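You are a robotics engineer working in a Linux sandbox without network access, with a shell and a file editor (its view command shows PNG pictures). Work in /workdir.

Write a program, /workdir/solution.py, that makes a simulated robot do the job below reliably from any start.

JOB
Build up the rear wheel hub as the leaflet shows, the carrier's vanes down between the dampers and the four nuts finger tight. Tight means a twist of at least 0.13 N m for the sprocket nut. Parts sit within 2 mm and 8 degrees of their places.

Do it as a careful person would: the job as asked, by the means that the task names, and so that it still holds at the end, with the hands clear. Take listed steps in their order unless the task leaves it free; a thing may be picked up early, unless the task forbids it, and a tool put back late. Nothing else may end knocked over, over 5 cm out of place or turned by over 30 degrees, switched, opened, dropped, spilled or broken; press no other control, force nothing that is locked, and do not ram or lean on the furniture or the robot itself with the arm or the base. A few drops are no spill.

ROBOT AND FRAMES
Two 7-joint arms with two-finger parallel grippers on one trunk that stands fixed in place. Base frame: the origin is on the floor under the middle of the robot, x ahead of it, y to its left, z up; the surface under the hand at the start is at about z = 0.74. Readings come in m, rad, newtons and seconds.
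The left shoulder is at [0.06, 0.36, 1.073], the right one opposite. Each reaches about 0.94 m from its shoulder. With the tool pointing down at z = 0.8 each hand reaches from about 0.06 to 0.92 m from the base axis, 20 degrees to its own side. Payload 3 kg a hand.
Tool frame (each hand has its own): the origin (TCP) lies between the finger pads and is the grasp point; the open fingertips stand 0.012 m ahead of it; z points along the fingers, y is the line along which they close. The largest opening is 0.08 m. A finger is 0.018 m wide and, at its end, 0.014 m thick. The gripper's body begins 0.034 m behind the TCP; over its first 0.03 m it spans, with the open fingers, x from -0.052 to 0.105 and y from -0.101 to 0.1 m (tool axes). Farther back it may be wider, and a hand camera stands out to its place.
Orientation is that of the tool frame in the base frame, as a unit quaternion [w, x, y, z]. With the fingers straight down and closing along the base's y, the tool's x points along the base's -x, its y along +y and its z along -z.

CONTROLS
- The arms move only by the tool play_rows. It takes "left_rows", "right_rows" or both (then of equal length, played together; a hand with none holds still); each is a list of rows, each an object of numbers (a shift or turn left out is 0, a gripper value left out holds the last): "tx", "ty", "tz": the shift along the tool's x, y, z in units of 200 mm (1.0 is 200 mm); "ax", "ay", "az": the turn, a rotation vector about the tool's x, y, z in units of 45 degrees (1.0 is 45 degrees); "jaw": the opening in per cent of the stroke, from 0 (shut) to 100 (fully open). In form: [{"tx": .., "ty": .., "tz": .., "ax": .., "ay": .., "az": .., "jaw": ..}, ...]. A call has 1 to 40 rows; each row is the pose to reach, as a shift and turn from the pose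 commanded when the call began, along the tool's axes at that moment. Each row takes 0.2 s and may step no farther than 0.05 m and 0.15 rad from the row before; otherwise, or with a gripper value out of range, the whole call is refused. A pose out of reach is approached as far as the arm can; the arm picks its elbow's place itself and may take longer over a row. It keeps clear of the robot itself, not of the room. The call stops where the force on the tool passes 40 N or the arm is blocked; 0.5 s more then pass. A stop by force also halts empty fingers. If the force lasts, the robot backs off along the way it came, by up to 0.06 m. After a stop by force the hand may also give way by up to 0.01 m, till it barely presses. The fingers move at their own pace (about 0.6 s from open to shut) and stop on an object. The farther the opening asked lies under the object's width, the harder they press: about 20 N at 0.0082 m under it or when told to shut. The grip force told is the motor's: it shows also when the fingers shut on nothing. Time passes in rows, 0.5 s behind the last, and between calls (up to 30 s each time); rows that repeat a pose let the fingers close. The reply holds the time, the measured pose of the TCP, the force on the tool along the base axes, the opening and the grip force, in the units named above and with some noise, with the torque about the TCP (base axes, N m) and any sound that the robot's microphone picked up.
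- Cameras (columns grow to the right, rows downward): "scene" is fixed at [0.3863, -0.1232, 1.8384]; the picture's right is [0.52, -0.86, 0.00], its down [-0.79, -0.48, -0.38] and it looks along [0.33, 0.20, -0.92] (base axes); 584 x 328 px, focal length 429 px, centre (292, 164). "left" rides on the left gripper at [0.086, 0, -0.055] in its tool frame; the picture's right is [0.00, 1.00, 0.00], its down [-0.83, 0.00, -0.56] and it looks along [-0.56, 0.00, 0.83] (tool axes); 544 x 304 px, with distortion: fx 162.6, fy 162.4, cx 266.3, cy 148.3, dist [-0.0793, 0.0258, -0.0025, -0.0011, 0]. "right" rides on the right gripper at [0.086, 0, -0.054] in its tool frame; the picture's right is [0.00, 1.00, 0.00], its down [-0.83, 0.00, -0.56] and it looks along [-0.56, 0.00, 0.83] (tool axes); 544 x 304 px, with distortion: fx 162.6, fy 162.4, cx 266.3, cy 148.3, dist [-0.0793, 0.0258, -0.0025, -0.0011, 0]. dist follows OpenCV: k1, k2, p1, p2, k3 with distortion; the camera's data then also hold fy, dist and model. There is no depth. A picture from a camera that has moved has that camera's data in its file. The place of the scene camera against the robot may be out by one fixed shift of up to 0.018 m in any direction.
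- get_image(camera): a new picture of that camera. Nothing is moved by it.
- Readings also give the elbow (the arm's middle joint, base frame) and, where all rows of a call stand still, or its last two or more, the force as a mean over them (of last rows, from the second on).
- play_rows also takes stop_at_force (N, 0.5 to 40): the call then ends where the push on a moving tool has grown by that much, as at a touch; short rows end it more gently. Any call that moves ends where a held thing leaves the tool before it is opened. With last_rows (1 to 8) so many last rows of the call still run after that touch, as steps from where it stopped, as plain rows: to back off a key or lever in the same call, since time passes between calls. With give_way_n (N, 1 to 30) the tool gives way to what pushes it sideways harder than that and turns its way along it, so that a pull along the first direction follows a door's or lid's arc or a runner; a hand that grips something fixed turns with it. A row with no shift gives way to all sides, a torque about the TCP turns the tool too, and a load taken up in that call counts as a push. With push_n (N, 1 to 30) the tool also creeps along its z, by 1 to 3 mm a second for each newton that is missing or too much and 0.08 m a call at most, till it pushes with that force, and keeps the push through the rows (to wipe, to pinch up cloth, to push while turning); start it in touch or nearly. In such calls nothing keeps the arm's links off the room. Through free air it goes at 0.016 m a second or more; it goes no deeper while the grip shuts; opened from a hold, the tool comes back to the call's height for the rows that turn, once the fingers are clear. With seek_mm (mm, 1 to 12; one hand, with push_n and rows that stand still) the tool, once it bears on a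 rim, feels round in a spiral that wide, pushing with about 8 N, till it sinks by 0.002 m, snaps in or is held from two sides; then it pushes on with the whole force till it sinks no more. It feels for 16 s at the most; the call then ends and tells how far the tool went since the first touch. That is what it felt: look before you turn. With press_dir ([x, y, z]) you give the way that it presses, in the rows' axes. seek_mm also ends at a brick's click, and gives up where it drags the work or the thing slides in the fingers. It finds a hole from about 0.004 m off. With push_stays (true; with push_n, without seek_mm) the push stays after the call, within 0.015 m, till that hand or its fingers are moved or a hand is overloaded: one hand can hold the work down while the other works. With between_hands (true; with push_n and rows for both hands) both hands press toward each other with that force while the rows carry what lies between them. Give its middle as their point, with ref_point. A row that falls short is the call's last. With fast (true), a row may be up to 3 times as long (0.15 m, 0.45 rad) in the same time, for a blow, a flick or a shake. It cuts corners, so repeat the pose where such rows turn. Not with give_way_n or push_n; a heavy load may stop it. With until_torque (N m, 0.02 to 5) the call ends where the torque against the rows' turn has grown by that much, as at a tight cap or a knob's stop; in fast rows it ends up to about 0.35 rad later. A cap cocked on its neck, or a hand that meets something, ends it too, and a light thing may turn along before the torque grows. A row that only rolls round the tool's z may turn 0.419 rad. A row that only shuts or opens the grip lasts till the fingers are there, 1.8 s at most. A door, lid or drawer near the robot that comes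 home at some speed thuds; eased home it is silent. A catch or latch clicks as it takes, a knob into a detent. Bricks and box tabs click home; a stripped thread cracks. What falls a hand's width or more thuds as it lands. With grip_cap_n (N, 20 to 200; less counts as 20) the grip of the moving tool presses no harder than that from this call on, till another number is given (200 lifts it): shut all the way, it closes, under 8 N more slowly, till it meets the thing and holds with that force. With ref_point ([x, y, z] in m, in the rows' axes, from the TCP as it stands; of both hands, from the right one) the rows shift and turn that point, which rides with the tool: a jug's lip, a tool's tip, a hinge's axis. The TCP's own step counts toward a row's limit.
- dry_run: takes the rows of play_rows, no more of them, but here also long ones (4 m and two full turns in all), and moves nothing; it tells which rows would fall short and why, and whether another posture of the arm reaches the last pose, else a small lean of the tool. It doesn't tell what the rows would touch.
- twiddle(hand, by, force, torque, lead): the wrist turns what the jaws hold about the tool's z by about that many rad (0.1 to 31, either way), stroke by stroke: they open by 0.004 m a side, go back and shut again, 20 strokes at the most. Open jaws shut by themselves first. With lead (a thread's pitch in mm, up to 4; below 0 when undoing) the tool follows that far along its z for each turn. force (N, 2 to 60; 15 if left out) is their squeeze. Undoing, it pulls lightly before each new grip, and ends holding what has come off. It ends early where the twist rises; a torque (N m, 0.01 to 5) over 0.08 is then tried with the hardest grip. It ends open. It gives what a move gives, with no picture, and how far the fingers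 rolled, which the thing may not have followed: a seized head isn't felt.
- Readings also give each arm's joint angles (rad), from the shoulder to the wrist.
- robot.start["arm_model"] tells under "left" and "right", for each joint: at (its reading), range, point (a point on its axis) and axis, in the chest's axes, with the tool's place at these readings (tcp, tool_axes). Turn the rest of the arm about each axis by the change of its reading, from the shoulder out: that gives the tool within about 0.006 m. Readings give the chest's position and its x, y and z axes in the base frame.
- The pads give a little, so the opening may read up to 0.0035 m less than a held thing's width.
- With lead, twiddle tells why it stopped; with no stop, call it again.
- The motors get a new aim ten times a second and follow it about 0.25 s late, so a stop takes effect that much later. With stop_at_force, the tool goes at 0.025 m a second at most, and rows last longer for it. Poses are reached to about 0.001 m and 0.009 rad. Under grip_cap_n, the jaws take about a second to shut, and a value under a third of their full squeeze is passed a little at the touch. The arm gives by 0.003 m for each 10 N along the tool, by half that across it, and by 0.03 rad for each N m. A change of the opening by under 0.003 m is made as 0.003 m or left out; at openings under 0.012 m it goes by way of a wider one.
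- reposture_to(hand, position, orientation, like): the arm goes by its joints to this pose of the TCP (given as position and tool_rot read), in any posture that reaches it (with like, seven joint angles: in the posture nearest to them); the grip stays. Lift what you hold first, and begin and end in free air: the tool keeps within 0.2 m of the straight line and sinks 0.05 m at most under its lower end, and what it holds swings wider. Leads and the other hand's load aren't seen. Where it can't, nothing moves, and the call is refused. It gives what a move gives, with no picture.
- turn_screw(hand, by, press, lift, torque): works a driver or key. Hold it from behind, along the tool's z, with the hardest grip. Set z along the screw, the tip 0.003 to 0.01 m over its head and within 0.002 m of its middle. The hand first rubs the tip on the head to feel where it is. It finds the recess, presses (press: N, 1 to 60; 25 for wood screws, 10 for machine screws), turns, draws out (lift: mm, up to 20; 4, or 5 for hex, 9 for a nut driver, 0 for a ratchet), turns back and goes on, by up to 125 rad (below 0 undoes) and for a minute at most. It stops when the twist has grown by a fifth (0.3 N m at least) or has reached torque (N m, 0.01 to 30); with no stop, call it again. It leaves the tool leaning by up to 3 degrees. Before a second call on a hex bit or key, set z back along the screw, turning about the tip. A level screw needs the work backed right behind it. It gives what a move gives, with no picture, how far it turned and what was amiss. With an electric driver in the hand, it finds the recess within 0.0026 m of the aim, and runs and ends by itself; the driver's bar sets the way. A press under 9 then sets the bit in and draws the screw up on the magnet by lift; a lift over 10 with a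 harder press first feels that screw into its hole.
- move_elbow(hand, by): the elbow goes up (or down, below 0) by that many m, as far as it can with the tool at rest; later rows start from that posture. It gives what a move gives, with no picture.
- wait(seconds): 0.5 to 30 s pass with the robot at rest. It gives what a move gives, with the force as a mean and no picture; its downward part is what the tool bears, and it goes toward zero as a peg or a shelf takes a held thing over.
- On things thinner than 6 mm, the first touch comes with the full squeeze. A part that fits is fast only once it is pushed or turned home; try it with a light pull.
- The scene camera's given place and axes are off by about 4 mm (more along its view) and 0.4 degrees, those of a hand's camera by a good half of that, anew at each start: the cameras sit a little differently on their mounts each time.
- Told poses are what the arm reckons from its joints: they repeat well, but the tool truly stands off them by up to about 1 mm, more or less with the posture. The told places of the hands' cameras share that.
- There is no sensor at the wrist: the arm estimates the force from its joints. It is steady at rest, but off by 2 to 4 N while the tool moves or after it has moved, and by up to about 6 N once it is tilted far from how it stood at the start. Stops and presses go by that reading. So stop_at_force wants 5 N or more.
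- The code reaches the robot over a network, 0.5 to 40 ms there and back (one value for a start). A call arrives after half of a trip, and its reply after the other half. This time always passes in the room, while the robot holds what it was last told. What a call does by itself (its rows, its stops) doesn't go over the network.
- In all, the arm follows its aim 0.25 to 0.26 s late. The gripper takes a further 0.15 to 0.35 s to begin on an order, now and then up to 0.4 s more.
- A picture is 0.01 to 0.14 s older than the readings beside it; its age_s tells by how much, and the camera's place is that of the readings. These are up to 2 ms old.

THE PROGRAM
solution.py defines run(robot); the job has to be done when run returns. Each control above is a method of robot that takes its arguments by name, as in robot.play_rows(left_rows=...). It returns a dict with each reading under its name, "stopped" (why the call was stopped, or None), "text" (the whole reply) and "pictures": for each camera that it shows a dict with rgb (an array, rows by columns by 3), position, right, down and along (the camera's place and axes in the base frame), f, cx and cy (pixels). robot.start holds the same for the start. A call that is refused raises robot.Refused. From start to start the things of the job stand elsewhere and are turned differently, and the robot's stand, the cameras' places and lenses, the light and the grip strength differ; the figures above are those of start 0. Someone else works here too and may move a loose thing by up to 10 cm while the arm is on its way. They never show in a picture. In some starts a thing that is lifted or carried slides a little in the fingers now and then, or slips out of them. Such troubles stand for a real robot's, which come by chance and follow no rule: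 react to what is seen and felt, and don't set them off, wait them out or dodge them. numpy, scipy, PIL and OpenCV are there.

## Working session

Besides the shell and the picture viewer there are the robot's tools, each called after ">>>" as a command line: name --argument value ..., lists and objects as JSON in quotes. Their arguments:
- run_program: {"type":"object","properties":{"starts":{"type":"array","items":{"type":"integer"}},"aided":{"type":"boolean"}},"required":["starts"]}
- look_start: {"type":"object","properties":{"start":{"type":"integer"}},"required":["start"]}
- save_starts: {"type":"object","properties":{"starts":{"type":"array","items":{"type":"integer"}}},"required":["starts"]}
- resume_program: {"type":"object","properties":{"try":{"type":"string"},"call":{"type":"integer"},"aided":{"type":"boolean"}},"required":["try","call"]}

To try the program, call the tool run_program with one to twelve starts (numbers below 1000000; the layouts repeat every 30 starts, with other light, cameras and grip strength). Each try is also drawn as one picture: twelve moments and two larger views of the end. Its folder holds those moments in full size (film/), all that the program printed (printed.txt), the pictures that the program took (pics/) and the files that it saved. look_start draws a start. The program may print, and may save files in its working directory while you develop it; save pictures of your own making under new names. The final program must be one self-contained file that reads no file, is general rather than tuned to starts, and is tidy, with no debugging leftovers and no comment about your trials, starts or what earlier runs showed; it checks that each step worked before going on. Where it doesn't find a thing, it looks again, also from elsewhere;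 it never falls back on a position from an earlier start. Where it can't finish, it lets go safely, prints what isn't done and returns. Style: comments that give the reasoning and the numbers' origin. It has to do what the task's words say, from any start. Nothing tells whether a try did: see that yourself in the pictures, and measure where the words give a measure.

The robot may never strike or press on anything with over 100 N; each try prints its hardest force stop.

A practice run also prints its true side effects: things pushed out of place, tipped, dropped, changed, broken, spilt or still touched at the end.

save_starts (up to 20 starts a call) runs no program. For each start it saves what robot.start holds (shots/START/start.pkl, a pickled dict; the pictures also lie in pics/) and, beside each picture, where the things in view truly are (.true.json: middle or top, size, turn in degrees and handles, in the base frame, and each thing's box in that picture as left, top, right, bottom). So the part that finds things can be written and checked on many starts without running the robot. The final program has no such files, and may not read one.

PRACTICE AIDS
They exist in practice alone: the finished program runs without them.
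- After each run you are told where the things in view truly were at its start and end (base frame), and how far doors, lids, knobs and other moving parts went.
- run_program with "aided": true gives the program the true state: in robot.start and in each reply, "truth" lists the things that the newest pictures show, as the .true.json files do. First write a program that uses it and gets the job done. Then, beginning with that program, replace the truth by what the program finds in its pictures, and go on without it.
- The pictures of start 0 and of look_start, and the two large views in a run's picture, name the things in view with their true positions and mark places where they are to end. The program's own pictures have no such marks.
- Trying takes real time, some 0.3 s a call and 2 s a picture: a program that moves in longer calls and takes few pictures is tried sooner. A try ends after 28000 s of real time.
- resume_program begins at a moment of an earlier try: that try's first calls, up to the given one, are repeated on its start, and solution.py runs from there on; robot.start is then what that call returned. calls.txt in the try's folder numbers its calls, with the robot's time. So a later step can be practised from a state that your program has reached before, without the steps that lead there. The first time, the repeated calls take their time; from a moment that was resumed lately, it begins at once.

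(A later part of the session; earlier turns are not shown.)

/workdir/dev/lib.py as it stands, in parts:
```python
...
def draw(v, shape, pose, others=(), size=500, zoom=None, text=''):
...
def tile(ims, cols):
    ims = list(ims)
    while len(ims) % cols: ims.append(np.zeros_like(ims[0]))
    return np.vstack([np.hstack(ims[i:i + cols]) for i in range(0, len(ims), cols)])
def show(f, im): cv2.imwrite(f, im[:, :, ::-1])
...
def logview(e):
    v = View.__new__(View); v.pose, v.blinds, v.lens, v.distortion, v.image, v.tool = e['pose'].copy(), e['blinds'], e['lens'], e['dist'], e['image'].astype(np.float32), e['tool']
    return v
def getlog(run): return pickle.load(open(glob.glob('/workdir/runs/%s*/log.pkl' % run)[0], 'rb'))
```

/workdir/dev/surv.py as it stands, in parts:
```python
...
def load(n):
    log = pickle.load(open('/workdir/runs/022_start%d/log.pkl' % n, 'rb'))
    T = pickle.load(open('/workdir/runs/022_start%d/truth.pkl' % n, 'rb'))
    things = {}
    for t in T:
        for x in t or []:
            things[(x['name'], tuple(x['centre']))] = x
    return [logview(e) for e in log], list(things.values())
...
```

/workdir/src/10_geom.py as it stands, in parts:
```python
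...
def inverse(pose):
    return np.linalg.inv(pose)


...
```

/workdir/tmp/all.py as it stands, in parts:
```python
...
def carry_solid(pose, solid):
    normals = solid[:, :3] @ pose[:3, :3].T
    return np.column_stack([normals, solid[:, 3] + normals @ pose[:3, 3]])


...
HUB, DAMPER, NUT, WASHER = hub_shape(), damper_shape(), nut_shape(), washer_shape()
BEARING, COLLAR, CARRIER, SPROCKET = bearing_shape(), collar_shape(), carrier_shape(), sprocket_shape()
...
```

View /workdir/runs/026_start36/film.png

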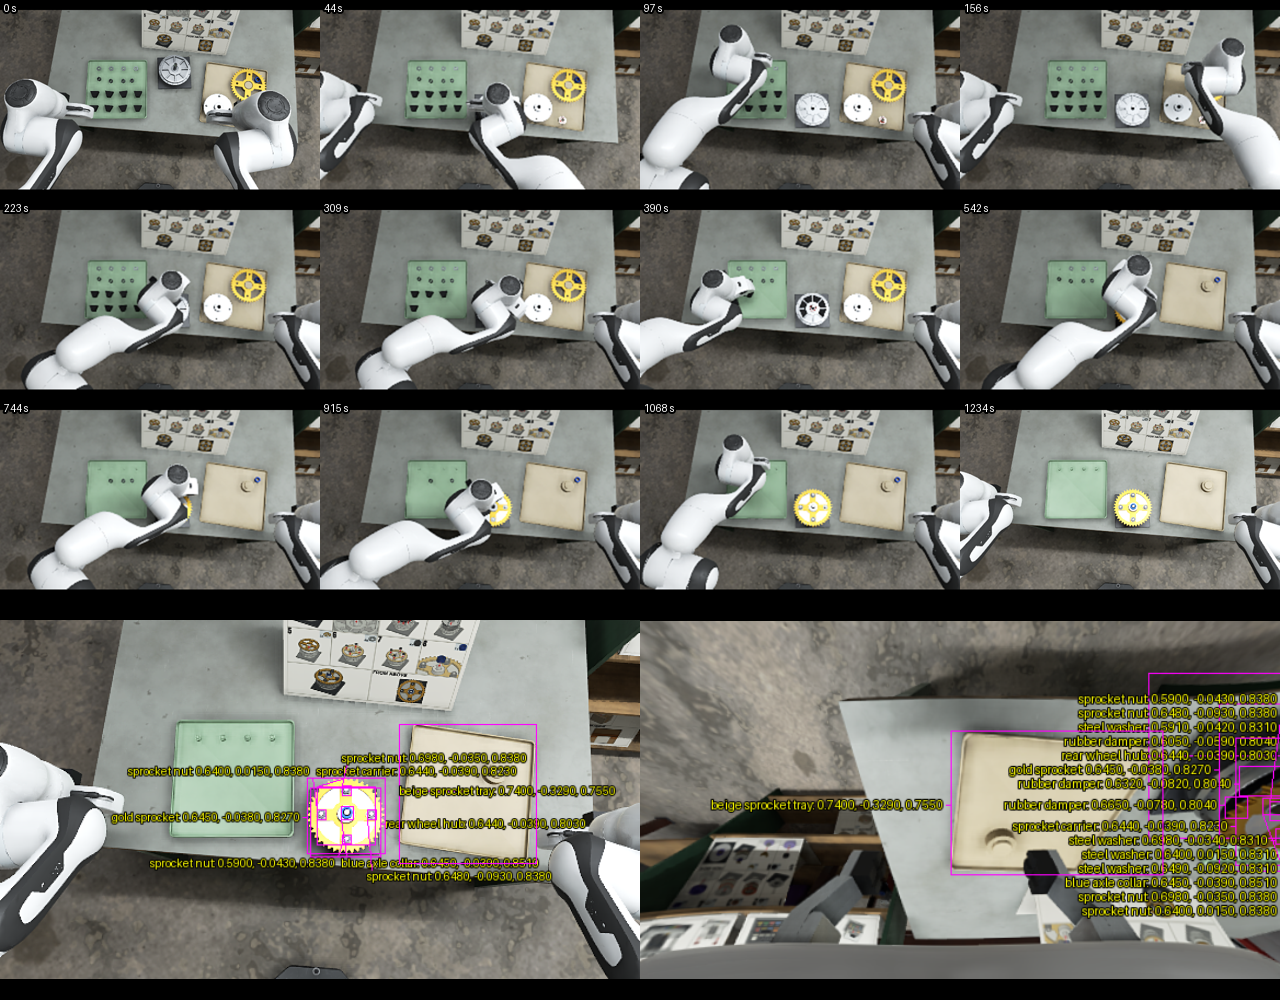

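```bash
cd /workdir; grep -B14 -A12 '>>> Trying' runs/026_start36/trace.txt | cut -c1-190
```

```text
== fit nut [54.  0. 37.] call 403 real 535 loose hub0 bea0 dam0 car0 spr0 was0 nut4 col0
  l c404 t641.9 n2 [649.9 -91.7 902.1] y-39.2 err [-1.   0.7  0.4] F [ 0.5 -0.4 -1.8] op 13.7/0   
  l c405 t646.3 n19 [804.1 270.4 801. ] y5.4 err [-0.6  0.7 -1.1] F [-0.2  0.5 -1.1] op 80.2/0   
 look 79 take call 406
   fit#369 nut examine [79] [764.73 265.74 754.74] yaw 4.27 lean [-0.02 -0.02] q 0.97
   fit#370 nut examine [79] [765.61 265.77 752.69] yaw 4.44 lean [ 0.02 -0.02] q 0.95
  l c407 t647.9 n4 [764.5 265.3 782.8] y4.6 err [-0.2 -0.4 -0.4] F [ 0.9  0.7 -0.3] op 32.7/0   
 look 80 take call 408
   fit#371 nut examine [79, 80] [764.75 265.77 754.7 ] yaw 3.90 lean [ 0.01 -0.03] q 0.93
   fit#372 nut examine [79, 80] [764.97 265.78 754.33] yaw 3.97 lean [ 0.01 -0.03] q 0.93
  l c409 t649.7 n4 [764.5 265.1 758.1] y4.1 err [-0.2 -0.7 -0.1] F [0.2 0.8 0.5] op 32.7/0 {'stop_at_force': 7}  
   lower -> -0.10
  l c410 t650.8 n1 [764.5 265.8 758.6] y4.1 err [-0.2  0.3  0.4] F [-0.1  0.3 -0.2] op 16.7/22   
  l c411 t651.9 n3 [764.6 265.6 783. ] y4.1 err [-0.1  0.1 -0.2] F [ 0.2  0.9 -2.5] op 0.0/18  stopped in row 3 (left hand): the held thing left the tool; the commanded pose is now the measu
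>>> Trying again to fit a nut: stopped in row 3 (left hand): the held thing left the tool; the commanded pose is now the measured one
  l c412 t653.0 n1 [764.7 265.6 783.1] y4.1 err [0.1 0.  0.1] F [ 0.2  0.8 -2.6] op 9.9/0   
  l c413 t654.5 n5 [764.7 265.5 902. ] y4.1 err [ 0.1 -0.1  0.3] F [-0.7  0.5 -1.6] op 9.9/0   
== fit nut [54.  0. 37.] call 413 real 544 loose hub0 bea0 dam0 car0 spr0 was0 nut3 col0
  l c414 t656.9 n9 [809.4 331.7 801. ] y10.7 err [-0.3  0.4 -0.5] F [-0.4  0.5 -2.2] op 80.2/0   
 look 81 take call 415
   fit#373 nut examine [81] [769.78 323.38 754.66] yaw 14.11 lean [-0.01  0.01] q 0.93
   fit#374 nut examine [81] [770.62 323.49 752.69] yaw 13.37 lean [0.03 0.01] q 0.92
  l c416 t658.5 n4 [769.4 323.2 783.4] y14.0 err [-0.4 -0.2  0.2] F [ 0.4  0.4 -0.4] op 32.7/0   
 look 82 take call 417
   fit#375 nut examine [81, 82] [769.74 323.43 754.72] yaw 14.51 lean [-0.01 -0.01] q 0.93
   fit#376 nut examine [81, 82] [769.97 323.47 754.35] yaw 14.60 lean [0. 0.] q 0.94
  l c418 t660.4 n4 [770.6 323.4 757.7] y14.5 err [ 0.6 -0.1 -0.1] F [-0.5  0.6 -1.3] op 32.7/0 {'stop_at_force': 7}  
--
 look 93 look_from call 698
   fit#397 nut find [93] [765.49 267.25 753.15] yaw 0.59 lean [-0.02  0.02] q 0.77
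  l c699 t1056.0 n10 [805.7 268.7 803.1] y0.6 err [0.2 1.  1.5] F [ 0.9  0.6 -0.3] op 80.2/0   
 look 94 take call 700
   fit#404 nut examine [94] [765.18 266.53 755.04] yaw 3.07 lean [-0.03 -0.02] q 0.92
   fit#405 nut examine [94] [766.35 266.43 752.22] yaw 11.27 lean [ 0.01 -0.02] q 0.83
  l c701 t1057.6 n4 [764.6 266.6 783.8] y3.4 err [-0.6  0.1  0.3] F [ 1.4  0.9 -1.1] op 33.1/0   
 look 95 take call 702
   fit#406 nut examine [94, 95] [765.47 266.46 754.3 ] yaw 4.24 lean [ 0.01 -0.04] q 0.91
   fit#407 nut examine [94, 95] [765.72 266.46 753.9 ] yaw 4.20 lean [ 0.   -0.04] q 0.92
  l c703 t1059.5 n4 [766.4 266.9 757.3] y3.9 err [ 0.7  0.4 -0.1] F [-0.1  0.7 -0.4] op 33.1/0 {'stop_at_force': 7}  
   lower -> -0.10
  l c704 t1060.7 n1 [766.4 266.9 757.2] y4.4 err [ 0.5  0.3 -0.2] F [ 1.   1.6 -1.7] op 16.7/22   
  l c705 t1061.8 n3 [766.1 266.1 782.5] y4.4 err [ 0.2 -0.5  0.1] F [ 0.6  1.2 -2.4] op 0.0/16  stopped in row 3 (left hand): the held thing left the tool; the commanded pose is now the meas
>>> Trying again to fit a nut: stopped in row 3 (left hand): the held thing left the tool; the commanded pose is now the measured one
  l c706 t1062.9 n1 [766.1 266.3 782.4] y4.4 err [ 0.   0.2 -0.1] F [ 0.4  1.  -2.4] op 9.9/0   
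  l c707 t1064.4 n5 [765.7 266.6 901.9] y4.4 err [-0.4  0.5  0.2] F [-0.2  0.  -1.4] op 9.9/0   
== fit nut [ -0. -54.  37.] call 707 real 1005 loose hub0 bea0 dam0 car0 spr0 was0 nut0 col0
  l c708 t1065.7 n4 [746.3 266.2 901.7] y-0.2 err [ 0.2 -0.1 -0.3] F [ 1.2  0.6 -0.3] op 79.4/0   
 look 96 look_from call 709
   fit#408 nut find [96] [766.24 264.58 753.16] yaw 3.28 lean [-0.01  0.  ] q 0.65
  l c710 t1068.5 n8 [806.4 266.7 801.9] y3.4 err [ 0.2 -0.2  0.2] F [-0.6  0.7  0.4] op 79.4/0   
 look 97 take call 711
   fit#415 nut examine [97] [765.72 264.96 754.47] yaw 3.27 lean [-0.02 -0.01] q 0.98
   fit#416 nut examine [97] [766.49 265.01 752.61] yaw 3.39 lean [ 0.02 -0.01] q 0.97
  l c712 t1070.6 n4 [765.2 264.7 783.1] y3.4 err [-0.5 -0.3  0.1] F [ 1.1  0.8 -1.3] op 32.7/0   
 look 98 take call 713
```

```bash
cd /workdir && grep -E '^  [lr] c' runs/026_start50/trace.txt | sed -n 6,14p | cut -c1-220; echo; grep -n -B6 -A3 'limit at 40' runs/026_start38/trace.txt | cut -c1-220; for s in 36 52; do echo; grep -E '^  [lr] c' runs/026_start$s/trace.txt | sed -n 6,11p | cut -c1-220; done
```

```text
  r c10 t27.8 n16 [ 792.5 -100.4  833.6] y-4.0 err [-0.2 -0.3  0.1] F [-0.1  0.8  0.3] op 14.4/0   
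  r c11 t30.4 n12 [ 793.6 -100.6  805.6] y-3.9 err [ 0.9 -0.5 14.1] F [0.8 0.9 0.5] op 14.4/0 {'stop_at_force': 7} stopped in row 10 (right hand): the force on the tool changed by as much as was asked; the commanded pose
  r c12 t31.5 n5 [ 793.6 -100.4  805.5] y-4.0 err [ 0.9 -0.3 14. ] F [0.9 1.3 0.1] op 14.4/0 {'stop_at_force': 7} stopped in row 3 (right hand): the force on the tool changed by as much as was asked; the commanded pose n
  r c13 t32.4 n2 [ 793.5 -100.5  805.6] y-4.1 err [-0.1 -0.1 -0.9] F [ 5.5  1.4 -2.2] op 14.4/0   
  r c14 t33.5 n1 [ 793.3 -100.6  805.7] y-4.0 err [-0.3 -0.2 -0.8] F [ 5.6  1.1 -0.4] op 7.2/42   
  r c15 t42.1 n40 [ 607.4 -102.5  810. ] y-4.3 err [ 6.7 -0.4  3.5] F [18.9  1.6  2.8] op 7.2/42   
  r c16 t43.3 n6 [ 598.9 -102.6  810.2] y-4.2 err [ 5.8 -0.5  3.7] F [0.6 1.8 1.6] op 7.2/43  stopped in row 4 (right hand): the force on the tool passed its limit at 40 N (the readings are from after the ['stops so far:
  r c17 t44.2 n1 [ 600.5 -102.5  811.5] y-4.4 err [1.4 0.1 1.9] F [4.1 1.7 2.5] op 16.8/0   ['stops so far: 1, the hardest at 40 N']
  r c18 t45.5 n4 [ 598.5 -102.4  903.1] y-4.2 err [-0.6  0.2  1.1] F [2.5 0.3 0. ] op 17.1/0   ['stops so far: 1, the hardest at 40 N']

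11-   fit#1 hub fit_mount [1] [ 821.79 -125.37  813.65] yaw 4.83 lean [-0.41 -0.08] q 0.76
12-   fit#2 hub fit_mount [2] [ 822.79 -130.41  813.86] yaw 4.78 lean [-0.6  -0.09] q 0.65
13-   fit#3 hub fit_mount [3] [ 827.5  -132.01  813.84] yaw 4.79 lean [-0.63 -0.49] q 0.73
14-   fit#4 hub calibrate [1, 2, 3] [ 826.54 -127.02  814.14] yaw 4.87 lean [-0.47 -0.3 ] q 0.71
15-   fit#5 hub calibrate [1, 2, 3] [ 826.35 -127.06  814.23] yaw 49.72 lean [-0.31 -0.22] q 0.54
16-  r c10 t24.5 n14 [ 780.6 -131.1  843.9] y4.7 err [-0.1 -0.2 -0.2] F [-0.2 -2.1  0.8] op 13.9/0   
17:  r c11 t27.3 n12 [ 781.1 -130.7  807.3] y4.7 err [0.4 0.2 5.2] F [ 0.4 -0.9  3.1] op 13.9/0 {'stop_at_force': 7} stopped in row 12 (right hand): the force on the tool passed its limit at 40 N (the readings are from a
18-  r c12 t28.2 n2 [ 781.1 -130.6  807.3] y4.7 err [0.4 0.3 5.2] F [ 0.6 -0.9  8.4] op 13.9/0 {'stop_at_force': 7}  ['stops so far: 1, the hardest at 40 N']
19-   lower -> 5.16
20-  r c13 t29.2 n2 [ 781.1 -130.6  807.3] y4.7 err [ 0.  0. -1.] F [ 1.2 -0.6  6.7] op 13.9/0   ['stops so far: 1, the hardest at 40 N']

  r c10 t23.4 n15 [785.5 -40.1 833.5] y6.8 err [-0.4 -0.1 -1. ] F [ 0.4  0.1 -0.6] op 14.1/0   
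  r c11 t25.9 n12 [786.9 -39.9 807. ] y6.8 err [ 1.   0.1 14.5] F [-0.3  0.1  0.6] op 14.1/0 {'stop_at_force': 7} stopped in row 10 (right hand): the force on the tool changed by as much as was asked; the commanded pose 
  r c12 t27.1 n5 [786.9 -39.9 806.5] y6.3 err [ 1.   0.1 14. ] F [-0.7 -1.1  0.5] op 14.1/0 {'stop_at_force': 7} stopped in row 4 (right hand): the force on the tool changed by as much as was asked; the commanded pose no
  r c13 t28.0 n2 [786.8 -40.  806.6] y6.3 err [-0.2 -0.1 -0.5] F [ 2.8  0.4 -1.6] op 14.1/0   
  r c14 t29.1 n1 [786.6 -40.  806.7] y6.3 err [-0.4 -0.1 -0.4] F [ 3.7  0.1 -1.3] op 7.2/22   
  r c15 t37.7 n40 [598.9 -42.9 812.1] y5.7 err [ 7.5 -2.6  5. ] F [19.8 -2.1  5. ] op 7.2/22   

  r c10 t24.6 n14 [ 782.2 -129.4  838.4] y4.2 err [ 0.2  0.2 -0.1] F [-1.2 -1.4 -1.9] op 14.0/0   
  r c11 t27.3 n12 [ 782.8 -129.5  806.8] y4.2 err [ 0.8  0.1 10.3] F [-0.2 -1.9 -1. ] op 14.0/0 {'stop_at_force': 7} stopped in row 11 (right hand): the force on the tool changed by as much as was asked; the commanded po
  r c12 t28.4 n4 [ 782.8 -129.6  806.8] y4.2 err [ 0.8  0.  10.3] F [-0.3 -1.9 -1.4] op 14.0/0 {'stop_at_force': 7} stopped in row 3 (right hand): the force on the tool changed by as much as was asked; the commanded pose
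  r c13 t29.3 n2 [ 782.5 -129.5  807.5] y4.2 err [-0.3  0.1 -0.3] F [-0.4 -1.7 -1.8] op 14.0/0   
  r c14 t30.4 n1 [ 782.5 -129.4  807.5] y4.0 err [-0.3  0.2 -0.3] F [-1.1 -1.5 -1.9] op 7.1/35   
  r c15 t39.0 n40 [ 597.9 -113.2  810.6] y3.5 err [ 7.1 -2.2  2.8] F [17.5 -4.3 -1.1] op 7.1/36   
```

```bash
cd /workdir && grep -B52 -m1 '>>> Trying' runs/026_start52/trace.txt | cut -c1-170
```

```text
   fit#296 damper examine [38] [736.83 240.5  769.56] yaw -138.37 lean [ 0.05 -0.01] q 1.00
   fit#297 damper examine [38] [736.99 240.81 768.74] yaw -137.99 lean [0.13 0.04] q 1.00
  l c176 t351.3 n4 [730.3 237.8 800.9] y64.1 err [ 0.6 -0.3  0.3] F [-0.3  0.6 -2. ] op 47.7/0   
 look 39 take call 177
   fit#298 damper examine [38, 39] [736.9  240.53 769.25] yaw -138.07 lean [ 0.1  -0.01] q 1.00
   fit#299 damper examine [38, 39] [736.97 240.66 769.03] yaw -137.95 lean [0.16 0.01] q 1.00
  l c178 t353.2 n4 [730.5 237.8 775.2] y64.1 err [ 0.7 -0.3 -0.1] F [ 0.3  0.5 -1.3] op 47.7/0 {'stop_at_force': 7}  
   lower -> -0.05
  l c179 t354.9 n1 [730.1 237.6 775.5] y64.5 err [ 0.  -0.4  0.3] F [ 0.2  0.3 -0.8] op 33.3/35   
  l c180 t356.1 n3 [729.8 237.9 800.7] y64.5 err [-0.3 -0.1  0.5] F [ 0.1  0.9 -0.4] op 33.3/34   
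  l c181 t357.5 n4 [729.4 238.1 928.6] y64.5 err [-0.7  0.1  1.1] F [-0.2  0.6 -0.6] op 33.3/34   
  l c182 t361.7 n17 [621.7 -62.8 928.8] y-41.9 err [ 0.1 -0.1  1.3] F [-0.5 -1.2 -1.5] op 33.3/34   
 look 40 sight call 183
   fit#300 damper see_load [40] [-0.2   0.62 -0.2 ] yaw 155.99 lean [-0.11  0.  ] q 0.62
   fit#301 hub see_hub [40] [ 640.92 -110.26  807.34] yaw 2.75 lean [0.03 0.27] q 0.78
  l c184 t363.3 n4 [621.9 -63.2 855.4] y-40.6 err [0.7 0.2 0. ] F [-0.8  1.8 -1.8] op 33.3/35   
 look 41 sight call 185
   fit#302 damper see_load [41] [-0.47 -0.13  0.1 ] yaw 154.72 lean [-0.09  0.11] q 0.60
   fit#303 hub see_hub [41] [ 641.32 -110.06  807.49] yaw 2.81 lean [0.03 0.36] q 0.74
  l c186 t364.6 n2 [621.9 -62.8 850.2] y-39.6 err [ 0.1  0.7 -0.1] F [-1.3 -0.4 -0.3] op 33.3/34   
  l c187 t365.3 n1 [621.3 -64.3 850.2] y-39.2 err [-0.4 -0.4 -0.1] F [ 0.8  0.1 -0.9] op 33.3/34   
  l c188 t366.0 n1 [621.9 -63.  850.5] y-39.6 err [-0.3  0.   0.1] F [ 0.2 -0.1 -0.7] op 33.3/34   
  l c189 t366.8 n1 [622.3 -63.5 850.1] y-39.0 err [ 0.2  0.  -0.1] F [-0.6  0.  -0.8] op 33.3/34   
  l c190 t368.7 n7 [621.9 -63.7 839.4] y-39.2 err [ 0.1 -0.2  0.1] F [-0.4  1.1 -2.8] op 33.3/34 {'stop_at_force': 7}  
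   lower -> 0.12
  l c191 t369.7 n3 [621.5 -63.3 836.4] y-39.2 err [-0.3  0.2  4.6] F [-0.7  1.5 -1.4] op 33.3/34 {'stop_at_force': 7} stopped in row 3 (left hand): the force on the tool 
  l c192 t370.7 n2 [621.5 -63.3 836.4] y-39.2 err [-0.3  0.2  4.6] F [ 0.1  1.5 -1.4] op 33.3/34 {'stop_at_force': 7} stopped in row 2 (left hand): the force on the tool 
   lower -> 4.62
  l c193 t371.8 n3 [621.6 -63.4 855. ] y-39.2 err [ 0.1 -0.1 -0.3] F [-0.5  2.9 -2.4] op 33.3/34   
  l c194 t372.8 n2 [621.6 -63.4 855. ] y-39.2 err [-0.2  0.1 -0.3] F [-0.4  2.8 -2.4] op 33.3/34   
 look 42 sight call 195
   fit#304 damper see_load [42] [-0.04 -0.05  0.12] yaw 154.65 lean [-0.08  0.14] q 0.60
   fit#305 hub see_hub [42] [ 641.29 -110.05  807.57] yaw 2.83 lean [-0.05  0.35] q 0.75
  l c196 t374.0 n2 [622.1 -63.4 850.5] y-39.6 err [0.3 0.1 0.3] F [-0.6  0.2 -0.8] op 33.3/35   
  l c197 t376.0 n7 [621.9 -63.4 838.7] y-39.6 err [ 0.1  0.1 -0.5] F [-1.   0.9 -2. ] op 33.5/35 {'stop_at_force': 7}  
   lower -> -0.47
  l c198 t377.0 n3 [621.8 -63.2 835.9] y-39.6 err [-0.   0.3  4.2] F [-1.  -0.2 -0.9] op 33.3/35 {'stop_at_force': 7} stopped in row 3 (left hand): the force on the tool 
  l c199 t378.0 n2 [621.8 -63.2 835. ] y-39.6 err [-0.   0.3  3.3] F [-1.6 -0.4 -1. ] op 33.6/35 {'stop_at_force': 7} stopped in row 2 (left hand): the force on the tool 
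   lower -> 3.33
  l c200 t379.3 n4 [621.9 -63.  855.2] y-39.6 err [0.1 0.2 0. ] F [-1.1  0.3 -0.9] op 33.6/35   
  l c201 t380.3 n2 [621.9 -63.1 855.1] y-39.6 err [ 0.1  0.4 -0.1] F [-1.2  0.3 -0.8] op 33.6/36   
 look 43 sight call 202
   fit#306 damper see_load [43] [ 0.19  0.   -0.04] yaw 155.22 lean [ 0.31 -0.07] q 0.58
   fit#307 hub see_hub [43] [ 641.35 -109.82  807.52] yaw 2.79 lean [-0.01  0.41] q 0.74
  l c203 t381.6 n2 [621.9 -64.1 850.3] y-39.2 err [ 0.  -0.9  0.1] F [ 0.4  1.2 -2.3] op 33.6/35   
  l c204 t382.3 n1 [621.8 -62.9 850. ] y-39.2 err [-0.1 -0.3 -0.1] F [ 0.3 -0.2 -2.2] op 33.6/35   
  l c205 t384.2 n7 [621.8 -63.6 838.9] y-39.2 err [-0.1 -0.4 -0.3] F [-0.9  0.5 -1.8] op 33.6/35 {'stop_at_force': 7}  
   lower -> -0.27
  l c206 t385.3 n3 [621.9 -63.1 836.4] y-39.2 err [0.  0.1 4.7] F [ 0.3  1.3 -0.1] op 33.3/34 {'stop_at_force': 7} stopped in row 3 (left hand): the force on the tool cha
  l c207 t386.3 n2 [622.3 -62.8 836.5] y-39.2 err [0.4 0.4 4.8] F [-1.2  0.1 -1.8] op 33.5/35 {'stop_at_force': 7} stopped in row 2 (left hand): the force on the tool cha
   lower -> 4.83
  l c208 t387.4 n3 [622.4 -62.7 854.5] y-39.2 err [ 0.1  0.1 -0.7] F [-1.6  0.6 -2.8] op 33.5/35   
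>>> Trying again to fit a damper: the damper does not go in
```

```bash
cd /workdir && grep -E 'damper see_load|>>>|== fit damper' runs/026_start52/trace.txt | cut -c1-130; for s in 36 38 50; do grep -E 'damper see_load' runs/026_start$s/trace.txt | awk '{print}' | cut -c22-130 | head -16; echo; done
```

```text
== fit damper [41. 17.  9.] call 80 real 180 loose hub0 bea0 dam8 car1 spr1 was4 nut4 col1
   fit#268 damper see_load [24] [ 0.04  0.69 -0.19] yaw 156.17 lean [-0.31 -0.12] q 0.92
   fit#270 damper see_load [25] [-0.2  -0.25  0.12] yaw 155.34 lean [0.22 0.16] q 0.51
== fit damper [ 41. -17.   9.] call 101 real 200 loose hub0 bea0 dam7 car1 spr1 was4 nut4 col1
   fit#276 damper see_load [28] [ 0.44 -0.08 -0.5 ] yaw -20.86 lean [-0.28 -0.26] q 0.92
   fit#278 damper see_load [29] [-0.13 -0.15 -0.19] yaw -21.34 lean [ 0.19 -0.14] q 0.58
== fit damper [17. 41.  9.] call 123 real 222 loose hub0 bea0 dam6 car1 spr1 was4 nut4 col1
   fit#284 damper see_load [32] [ 0.26  0.55 -0.41] yaw 156.05 lean [-0.06 -0.23] q 0.81
   fit#286 damper see_load [33] [-0.07 -0.13  0.07] yaw 155.32 lean [0.12 0.02] q 0.64
== fit damper [ 17. -41.   9.] call 145 real 243 loose hub0 bea0 dam5 car1 spr1 was4 nut4 col1
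   fit#292 damper see_load [36] [ 0.37  0.76 -0.14] yaw 156.35 lean [-0.3   0.09] q 0.74
   fit#294 damper see_load [37] [-0.28  0.12  0.1 ] yaw 155.50 lean [-0.05  0.24] q 0.36
== fit damper [-17.  41.   9.] call 171 real 268 loose hub0 bea0 dam4 car1 spr1 was4 nut4 col1
   fit#300 damper see_load [40] [-0.2   0.62 -0.2 ] yaw 155.99 lean [-0.11  0.  ] q 0.62
   fit#302 damper see_load [41] [-0.47 -0.13  0.1 ] yaw 154.72 lean [-0.09  0.11] q 0.60
   fit#304 damper see_load [42] [-0.04 -0.05  0.12] yaw 154.65 lean [-0.08  0.14] q 0.60
   fit#306 damper see_load [43] [ 0.19  0.   -0.04] yaw 155.22 lean [ 0.31 -0.07] q 0.58
>>> Trying again to fit a damper: the damper does not go in
== fit damper [-17.  41.   9.] call 213 real 307 loose hub0 bea0 dam4 car1 spr1 was4 nut4 col1
   fit#312 damper see_load [46] [-0.    0.57 -0.34] yaw 156.31 lean [-0.17  0.08] q 0.60
   fit#314 damper see_load [47] [-0.47 -0.23  0.03] yaw 154.78 lean [ 0.21 -0.02] q 0.55
== fit damper [-17. -41.   9.] call 234 real 329 loose hub0 bea0 dam3 car1 spr1 was4 nut4 col1
   fit#320 damper see_load [50] [-0.07 -0.11 -0.2 ] yaw -156.53 lean [ 0.03 -0.16] q 0.67
   fit#322 damper see_load [51] [-1.47 -0.65  0.38] yaw -156.83 lean [-0.02 -0.17] q 0.50
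== fit damper [-41.  17.   9.] call 256 real 354 loose hub0 bea0 dam2 car1 spr1 was4 nut4 col1
   fit#328 damper see_load [54] [-0.3   0.48 -0.38] yaw 156.19 lean [0.01 0.05] q 0.69
   fit#330 damper see_load [55] [-0.48 -0.27  0.08] yaw 154.37 lean [-0.02  0.02] q 0.64
   fit#332 damper see_load [56] [-0.22 -0.24  0.16] yaw 153.55 lean [-0.06  0.01] q 0.64
   fit#334 damper see_load [57] [ 0.45 -0.   -0.02] yaw 153.94 lean [-0.11  0.07] q 0.62
>>> Trying again to fit a damper: the damper does not go in
== fit damper [-41.  17.   9.] call 296 real 399 loose hub0 bea0 dam2 car1 spr1 was4 nut4 col1
   fit#340 damper see_load [60] [ 0.16 -0.14 -0.46] yaw -155.97 lean [-0.14  0.06] q 0.67
   fit#342 damper see_load [61] [-0.41  0.18  0.07] yaw -154.43 lean [-0.12 -0.3 ] q 0.51
   fit#344 damper see_load [62] [ 0.23  0.05 -0.15] yaw -155.57 lean [ 0.16 -0.07] q 0.47
== fit damper [-41. -17.   9.] call 324 real 429 loose hub0 bea0 dam1 car1 spr1 was4 nut4 col1
   fit#350 damper see_load [65] [ 0.22 -0.21 -0.24] yaw -156.03 lean [-0.45  0.12] q 0.63
   fit#352 damper see_load [66] [ 0.27  0.16 -0.16] yaw -155.14 lean [0.21 0.07] q 0.60
>>> The hub is built up and the nuts are tight.
>>> real 1277 s, sim 1371 s, 889 calls, 112 looks
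_load [24] [ 0.55  0.14 -0.1 ] yaw 156.69 lean [-0.26  0.41] q 0.83
_load [25] [-0.16 -0.03  0.1 ] yaw 156.09 lean [0.02 0.17] q 0.48
_load [28] [ 0.34  0.13 -0.14] yaw 156.30 lean [0.12 0.01] q 0.62
_load [29] [1.36 3.51 0.13] yaw 156.33 lean [0.06 0.04] q 0.32
_load [32] [ 1.33  0.15 -0.47] yaw 156.86 lean [ 0.13 -0.1 ] q 0.73
_load [33] [-0.61 -0.02  0.24] yaw 155.66 lean [-0.17  0.11] q 0.65
_load [36] [0.54 0.2  0.06] yaw 157.24 lean [0.09 0.14] q 0.62
_load [37] [-0.12  0.14  0.13] yaw 157.82 lean [-0.02  0.22] q 0.40
_load [40] [ 0.6   0.23 -0.19] yaw 156.71 lean [-0.24  0.21] q 0.65
_load [41] [-0.06  0.09  0.03] yaw 156.44 lean [-0.08  0.25] q 0.59
_load [44] [ 0.21 -0.12 -0.14] yaw -156.67 lean [-0.16  0.05] q 0.60
_load [45] [ 0.17 -0.08  0.03] yaw -157.04 lean [-0.22  0.04] q 0.34
_load [48] [ 0.73  0.23 -0.27] yaw 156.91 lean [-0.04  0.06] q 0.67
_load [49] [-0.28 -0.13  0.04] yaw 155.81 lean [ 0.08 -0.07] q 0.65
_load [52] [ 0.42  0.27 -0.1 ] yaw 157.04 lean [-0.29 -0.02] q 0.63
_load [53] [0.01 0.41 0.05] yaw 157.39 lean [0.02 0.23] q 0.48

_load [27] [ 0.36  0.41 -0.35] yaw 155.98 lean [-0.2  -0.19] q 0.90
_load [28] [-0.24 -0.21  0.03] yaw 154.98 lean [0.35 0.07] q 0.50
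_load [31] [-0.16  0.   -0.26] yaw -156.33 lean [-0.26 -0.31] q 0.80
_load [32] [-0.21 -0.25  0.22] yaw -156.67 lean [-0.15  0.35] q 0.63
_load [35] [ 0.39  0.48 -0.23] yaw 156.08 lean [-0.18  0.01] q 0.75
_load [36] [-0.64 -0.06  0.3 ] yaw 155.29 lean [-0.07  0.15] q 0.72
_load [39] [ 0.06  0.43 -0.06] yaw 156.64 lean [-0.34  0.26] q 0.72
_load [40] [-0.34  0.46  0.16] yaw 155.02 lean [-0.25  0.17] q 0.49
_load [43] [ 0.18  0.46 -0.27] yaw 156.26 lean [ 0.13 -0.05] q 0.71
_load [44] [-0.32 -0.07  0.13] yaw 155.67 lean [0.23 0.01] q 0.66
_load [47] [-0.44 -0.04 -0.13] yaw -155.85 lean [-0.39 -0.06] q 0.75
_load [48] [ 0.07 -0.07  0.03] yaw -155.97 lean [ 0.16 -0.03] q 0.57
_load [53] [ 0.45 -0.07 -0.39] yaw -156.23 lean [ 0.08 -0.23] q 0.78
_load [54] [ 0.18  0.03 -0.05] yaw -155.81 lean [ 0.23 -0.1 ] q 0.54
_load [57] [ 0.44 -0.09 -0.04] yaw -156.34 lean [-0.04 -0.01] q 0.75
_load [58] [-0.18  0.02  0.07] yaw -156.06 lean [ 0.09 -0.07] q 0.52

_load [26] [ 0.71  0.6  -0.03] yaw 156.70 lean [-0.15  0.22] q 0.85
_load [27] [-0.37 -0.11  0.14] yaw 155.56 lean [-0.46 -0.13] q 0.49
_load [30] [-0.07 -0.14 -0.13] yaw -156.25 lean [-0.17 -0.2 ] q 0.76
_load [31] [0.02 0.01 0.04] yaw -156.05 lean [-0.16  0.1 ] q 0.59
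_load [34] [ 0.47  0.68 -0.55] yaw 156.66 lean [0.02 0.14] q 0.73
_load [35] [-0.74 -0.16  0.19] yaw 155.08 lean [-0.42  0.08] q 0.58
_load [38] [-0.06  0.32  0.06] yaw 156.32 lean [-0.09  0.02] q 0.66
_load [39] [-0.06  0.23  0.17] yaw 156.67 lean [-0.41  0.02] q 0.51
_load [42] [ 0.26  0.61 -0.27] yaw 156.42 lean [-0.33 -0.2 ] q 0.62
_load [43] [ 0.03  0.13 -0.12] yaw 156.13 lean [ 0.04 -0.04] q 0.56
_load [46] [ 0.27  0.1  -0.27] yaw -156.55 lean [0.   0.02] q 0.63
_load [47] [-0.95 -0.57  0.28] yaw -156.78 lean [-0.11  0.1 ] q 0.43
_load [50] [-0.09  0.39 -0.26] yaw 156.54 lean [-0.05  0.42] q 0.65
_load [51] [-0.14  0.01 -0.09] yaw 155.77 lean [ 0.09 -0.04] q 0.62
_load [54] [ 0.08 -0.09 -0.16] yaw -156.12 lean [-0.27  0.04] q 0.60
_load [55] [-0.31 -0.31 -0.12] yaw -155.61 lean [-0.21  0.04] q 0.51
```

```bash
cd /workdir/dev && cat > inhand.py <<'EOF'
# inhand.py run fit# ...: overlays of fits
from lib import *
SH = {s.name: s for s in (HUB, DAMPER, NUT, WASHER, COLLAR, BEARING, CARRIER, SPROCKET)}
run = sys.argv[1]; L = getlog(run); F = pickle.load(open(glob.glob('/workdir/runs/%s*/fits.pkl' % run)[0], 'rb'))
ims = []
for k in map(int, sys.argv[2:]):
    f = F[k]
    for i, P in zip(f['views'], f['poses']):
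        v = logview(L[i]); M = P @ inverse(v.pose); v.blinds = [carry_solid(M, b) for b in v.blinds]; v.pose = P
        ims.append(draw(v, SH[f['shape']], f['pose'], size=420, text='#%d v%d q%.2f' % (k, i, f['q'])))
show('/workdir/tmp/a.png', tile(ims, 3))
EOF
python inhand.py 026_start52 300 302 306 303 298
```

```text
(no output)
```

View /workdir/tmp/a.png

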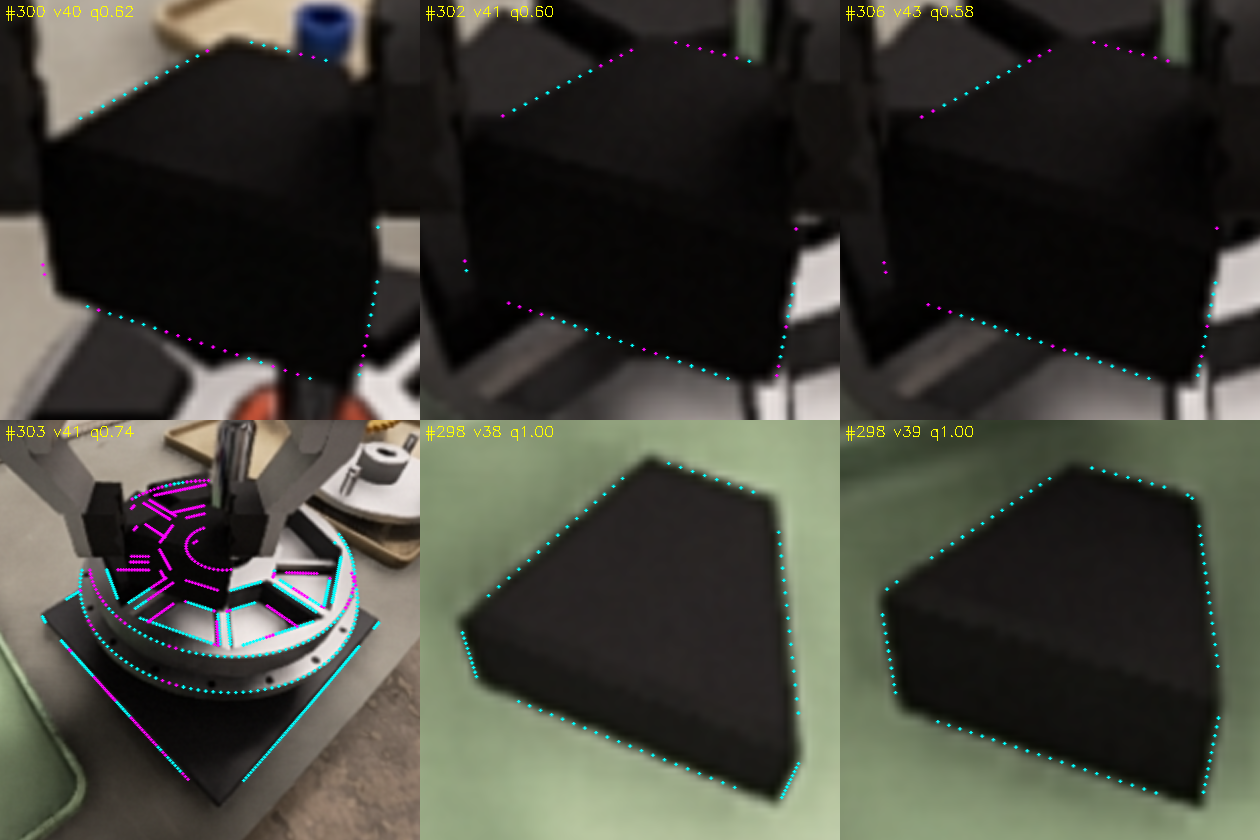

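```bash
cd /workdir && for s in 36 38 50 52; do echo $s; grep -E 'see_load' runs/026_start$s/trace.txt | grep -v damper | awk '{$1="";$3="";print}' | cut -c1-90 | paste - - | cut -c1-170; done; for s in 36 38 50 52; do grep -E 'feel ->' runs/026_start$s/trace.txt | awk '{printf "%s ", $3}'; echo; done
```

```text
36
 bearing  [19] [0.1 0.22 0.1 ] yaw 0.01 lean [-0.23 -0.04] q 0.85	 bearing  [20] [0.06 0.03 0.03] yaw 0.01 lean [-0.39 -0.07] q 0.81
 carrier  [57] [0.09 0.33 0.4 ] yaw -44.97 lean [-0.33 -0.09] q 0.68	 sprocket  [61] [-0.47 0.34 -0.33] yaw -45.09 lean [0.28 0.15] q 0.67
 sprocket  [62] [0.07 0.01 0. ] yaw -45.26 lean [ 0.07 -0.01] q 0.78	 washer  [65] [ 0.83 -0.04 -0.08] yaw -0.00 lean [0.02 0.1 ] q 0.72
 washer  [66] [-0.18 -0.02 0.06] yaw -0.00 lean [-0.09 0.08] q 0.80	 washer  [69] [-0.06 -0.09 0.05] yaw 0.01 lean [-0.22 0.26] q 0.65
 washer  [70] [-0.02 -0.06 -0. ] yaw 0.01 lean [-0.05 -0.2 ] q 0.65	 washer  [73] [ 1.03 0.06 -0. ] yaw 15.00 lean [0.01 0.14] q 0.87
 washer  [74] [-0.03 -0.06 0.04] yaw 15.00 lean [ 0.02 -0.19] q 0.87	 washer  [77] [0.63 0.1 0.1 ] yaw 14.99 lean [-0.21 -0.14] q 0.87
 washer  [78] [-0.22 0.01 0.02] yaw 14.98 lean [-0.2 -0.1] q 0.89	 nut  [83] [0.96 0.07 0.08] yaw 0.02 lean [ 0.17 -0.07] q 0.85
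 nut  [84] [-0.18 0.1 0.08] yaw -0.07 lean [-0.15 -0.18] q 0.63	 nut  [87] [-0.85 0.01 -0.29] yaw 59.93 lean [ 0.03 -0.17] q 0.53
 nut  [88] [-1.69 -0.31 -0.14] yaw 60.34 lean [ 0.01 -0.13] q 0.50	 nut  [91] [-0.14 -0.02 -0.01] yaw -0.10 lean [-0. 0.11] q 0.87
 nut  [92] [ 0.06 0.04 -0.01] yaw -0.08 lean [0. 0.12] q 0.87	 nut  [99] [ 0.7 0.03 -0.07] yaw 0.12 lean [0.11 0.22] q 0.92
 nut  [100] [-0.18 -0.12 0.08] yaw 0.25 lean [-0.18 -0.09] q 0.84	 collar  [104] [0.65 0.19 0.18] yaw 0.01 lean [-0.06 0.05] q 0.65
 collar  [105] [-0.42 -0.04 0.1 ] yaw 0.02 lean [-0.3 0.09] q 0.65	
38
 bearing  [22] [0.2 0.08 0.1 ] yaw 14.98 lean [-0.83 -0.04] q 0.92	 bearing  [23] [ 0.07 -0.01 -0.07] yaw 14.98 lean [-0.35 0.09] q 0.97
 carrier  [62] [-0.1 0.15 0.16] yaw -44.96 lean [-0.5 0.31] q 0.71	 sprocket  [66] [-0.27 0.17 -0.05] yaw 45.09 lean [-0.62 -0.15] q 0.87
 sprocket  [67] [0.04 0.03 0. ] yaw 45.04 lean [-0.23 0.08] q 0.88	 washer  [70] [-0.09 0.14 0.01] yaw 15.00 lean [-0.02 -0.11] q 0.74
 washer  [71] [-0.2 -0.08 0.09] yaw 15.00 lean [-0.15 -0.17] q 0.84	 washer  [74] [0.54 0.06 0.02] yaw 15.00 lean [-0.15 0.03] q 0.87
 washer  [75] [-0.12 -0.01 0.04] yaw 15.00 lean [-0. -0.01] q 0.92	 washer  [78] [-0.09 0.05 -0.07] yaw 15.00 lean [0.01 0.15] q 0.84
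 washer  [79] [ 0.11 -0.1 -0.06] yaw 15.00 lean [0.04 0.07] q 0.92	 washer  [82] [ 0.31 0.04 -0.08] yaw 15.00 lean [ 0.07 -0.12] q 0.87
 washer  [83] [ 0.18 -0.02 -0.13] yaw 15.00 lean [ 0.2 -0.16] q 0.89	 nut  [86] [0.09 0.2 0.01] yaw 0.08 lean [ 0.01 -0.09] q 1.00
 nut  [87] [-0.1 -0.02 0.02] yaw 0.22 lean [-0.04 -0.08] q 0.95	 nut  [90] [ 0.13 0.27 -0.02] yaw 0.18 lean [-0.06 0.32] q 1.00
 nut  [91] [-0.15 -0.01 0.05] yaw 0.27 lean [-0.15 -0.19] q 0.87	 nut  [94] [0.2 0.24 0.14] yaw -0.09 lean [-0.26 0.12] q 0.89
 nut  [95] [-0.19 0.04 0.13] yaw -0.44 lean [-0.15 -0.08] q 0.87	 nut  [98] [-0.18 0.22 0. ] yaw 0.02 lean [0.02 0.01] q 1.00
 nut  [99] [-0.04 -0. 0.07] yaw 0.04 lean [-0.04 -0.02] q 0.92	 collar  [102] [-0.22 -0.13 0.42] yaw -0.00 lean [-0.52 -0.14] q 0.75
 collar  [103] [-0.35 0.08 0.14] yaw -0.01 lean [-0.4 -0.08] q 0.90	 collar  [104] [ 0.09 -0.09 -0.14] yaw 0.01 lean [ 0.16 -0.04] q 0.79
50
 bearing  [21] [ 0.33 0.19 -0.16] yaw 15.00 lean [-0.09 -0.12] q 1.00	 bearing  [22] [ 0.09 -0.01 -0.06] yaw 15.00 lean [-0.22 -0.13] q 0.99
 carrier  [59] [-0.09 0.3 0.25] yaw -44.80 lean [-0.07 0.1 ] q 0.81	 sprocket  [63] [-0.02 0.22 0.09] yaw 45.04 lean [-0.28 0.04] q 0.91
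 sprocket  [64] [-0.01 0.06 0.05] yaw 44.99 lean [ 0.03 -0.02] q 0.95	 washer  [67] [-0.62 -0.09 0.06] yaw 15.00 lean [-0.29 0.02] q 0.79
 washer  [68] [-0.19 -0.01 0.08] yaw 14.99 lean [-0.37 0.04] q 0.84	 washer  [71] [ 0.25 0.02 -0.1 ] yaw 14.99 lean [0.28 0.11] q 0.87
 washer  [72] [ 0. -0.06 -0.01] yaw 14.99 lean [-0.17 -0.03] q 0.79	 washer  [73] [ 0.59 -0.04 -0.17] yaw 14.98 lean [0.08 0.15] q 0.71
 washer  [76] [-0.6 -0.05 0.03] yaw 15.01 lean [-0.08 0.23] q 0.92	 washer  [77] [ 0.03 0.15 -0.01] yaw 14.99 lean [-0.37 -0.13] q 0.76
 washer  [81] [ 0.71 0.03 -0.04] yaw 15.00 lean [-0.49 0.05] q 0.87	 washer  [82] [ 0.02 -0.1 -0. ] yaw 14.97 lean [-0.25 -0.24] q 0.84
 nut  [85] [0.61 0.18 0.14] yaw 0.00 lean [-0.09 0.21] q 0.97	 nut  [86] [-0.24 0. 0.15] yaw -0.09 lean [-0.08 -0.17] q 0.97
 nut  [89] [ 0.19 0.12 -0.07] yaw 0.13 lean [0.1 0.24] q 0.94	 nut  [90] [-0.19 0.02 0.04] yaw 0.14 lean [-0.34 -0.41] q 0.89
 nut  [93] [0.86 0.24 0.13] yaw -0.28 lean [-0.1 0.06] q 0.86	 nut  [94] [-0.07 -0.03 0.07] yaw -0.36 lean [-0.1 0.07] q 0.84
 nut  [97] [0.37 0.16 0.01] yaw 0.24 lean [0.11 0.01] q 0.89	 nut  [98] [-0.2 0.04 0.14] yaw 0.14 lean [ 0.03 -0.01] q 0.83
 collar  [101] [-0.1 0.1 0.05] yaw -0.02 lean [-0.4 -0.11] q 0.76	 collar  [102] [-0.24 0.03 0.03] yaw -0.05 lean [-0.09 -0.19] q 0.85
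 collar  [103] [-0.05 -0.02 -0.29] yaw -0.04 lean [ 0.43 -0.26] q 0.78	
52
 bearing  [19] [0.72 0.47 0.1 ] yaw 0.00 lean [-0.05 0.07] q 0.82	 bearing  [20] [-0.09 -0.02 0.14] yaw 0.01 lean [-0.22 0.07] q 0.82
 carrier  [70] [0.18 0.34 0.25] yaw -45.07 lean [-0.19 0.52] q 0.63	 sprocket  [74] [-0.31 0.5 -0.68] yaw 45.31 lean [-0.2 0.03] q 0.68
 sprocket  [75] [ 0.05 -0.13 0.04] yaw 45.10 lean [-0.13 0.63] q 0.70	 washer  [78] [ 0.98 -0. -0.1 ] yaw 15.00 lean [ 0.01 -0.1 ] q 0.92
 washer  [79] [ 0.03 -0.03 -0.06] yaw 15.00 lean [-0. -0.16] q 0.87	 washer  [82] [-0.04 -0.03 -0.08] yaw 15.00 lean [0.16 0.29] q 0.79
 washer  [83] [ 0.13 0.05 -0.04] yaw 15.00 lean [-0.13 -0.16] q 0.92	 washer  [86] [ 0.41 0.16 -0.1 ] yaw 15.00 lean [-0.1 0.05] q 0.87
 washer  [87] [ 0.07 0. -0.07] yaw 15.00 lean [0.05 0.1 ] q 0.82	 washer  [90] [ 0.79 0.13 -0.03] yaw 15.00 lean [-0.13 0.09] q 0.74
 washer  [91] [-0.01 0.03 -0.02] yaw 15.00 lean [-0.23 0.08] q 0.71	 nut  [94] [0.24 0.22 0.07] yaw 0.08 lean [-0.17 0.05] q 1.00
 nut  [95] [-0.07 -0.05 0.03] yaw 0.23 lean [-0.01 -0.09] q 0.87	 nut  [98] [-0.48 0.24 0.1 ] yaw 0.01 lean [ 0. -0.07] q 0.89
 nut  [99] [ 2.04 -3.37 0. ] yaw -0.00 lean [-0.04 0.02] q 0.24	 nut  [102] [-0.36 0.19 0.07] yaw 0.11 lean [ 0.1 -0.03] q 0.92
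 nut  [103] [0.01 0.07 0.01] yaw 0.07 lean [ 0.05 -0.03] q 1.00	 nut  [106] [0.14 0.2 0.09] yaw 0.07 lean [-0.14 -0.34] q 0.97
 nut  [107] [-0.25 0.06 0.15] yaw 0.26 lean [-0.02 0.05] q 0.87	 collar  [110] [0.68 0.05 0.3 ] yaw 0.07 lean [-0.33 0.14] q 0.62
 collar  [111] [-0.56 -0.05 0.3 ] yaw 0.08 lean [-0.39 0.19] q 0.73	
2.03 2.85 0.00 0.00 -0.40 0.20 0.00 0.00 0.00 0.10 0.30 0.00 0.00 0.20 0.00 0.10 0.00 0.30 -0.10 0.20 0.10 
4.11 -6.35 -0.10 0.10 -0.10 0.10 -0.10 -0.20 -0.10 -0.30 0.30 0.20 0.00 0.10 0.00 0.30 -0.10 0.00 0.00 -0.30 0.20 
2.65 1.33 0.00 -0.20 -0.20 0.00 -0.10 -0.10 -0.10 -0.10 -0.10 -0.20 -0.10 -0.10 0.10 -0.00 -0.30 -0.20 -0.00 -0.10 0.00 
4.78 -0.47 -0.30 -0.10 -0.20 -0.20 -0.10 0.10 -0.10 -0.10 0.30 0.20 0.30 -0.00 0.10 -0.00 -0.00 -0.20 -0.20 -0.10 0.10 
```

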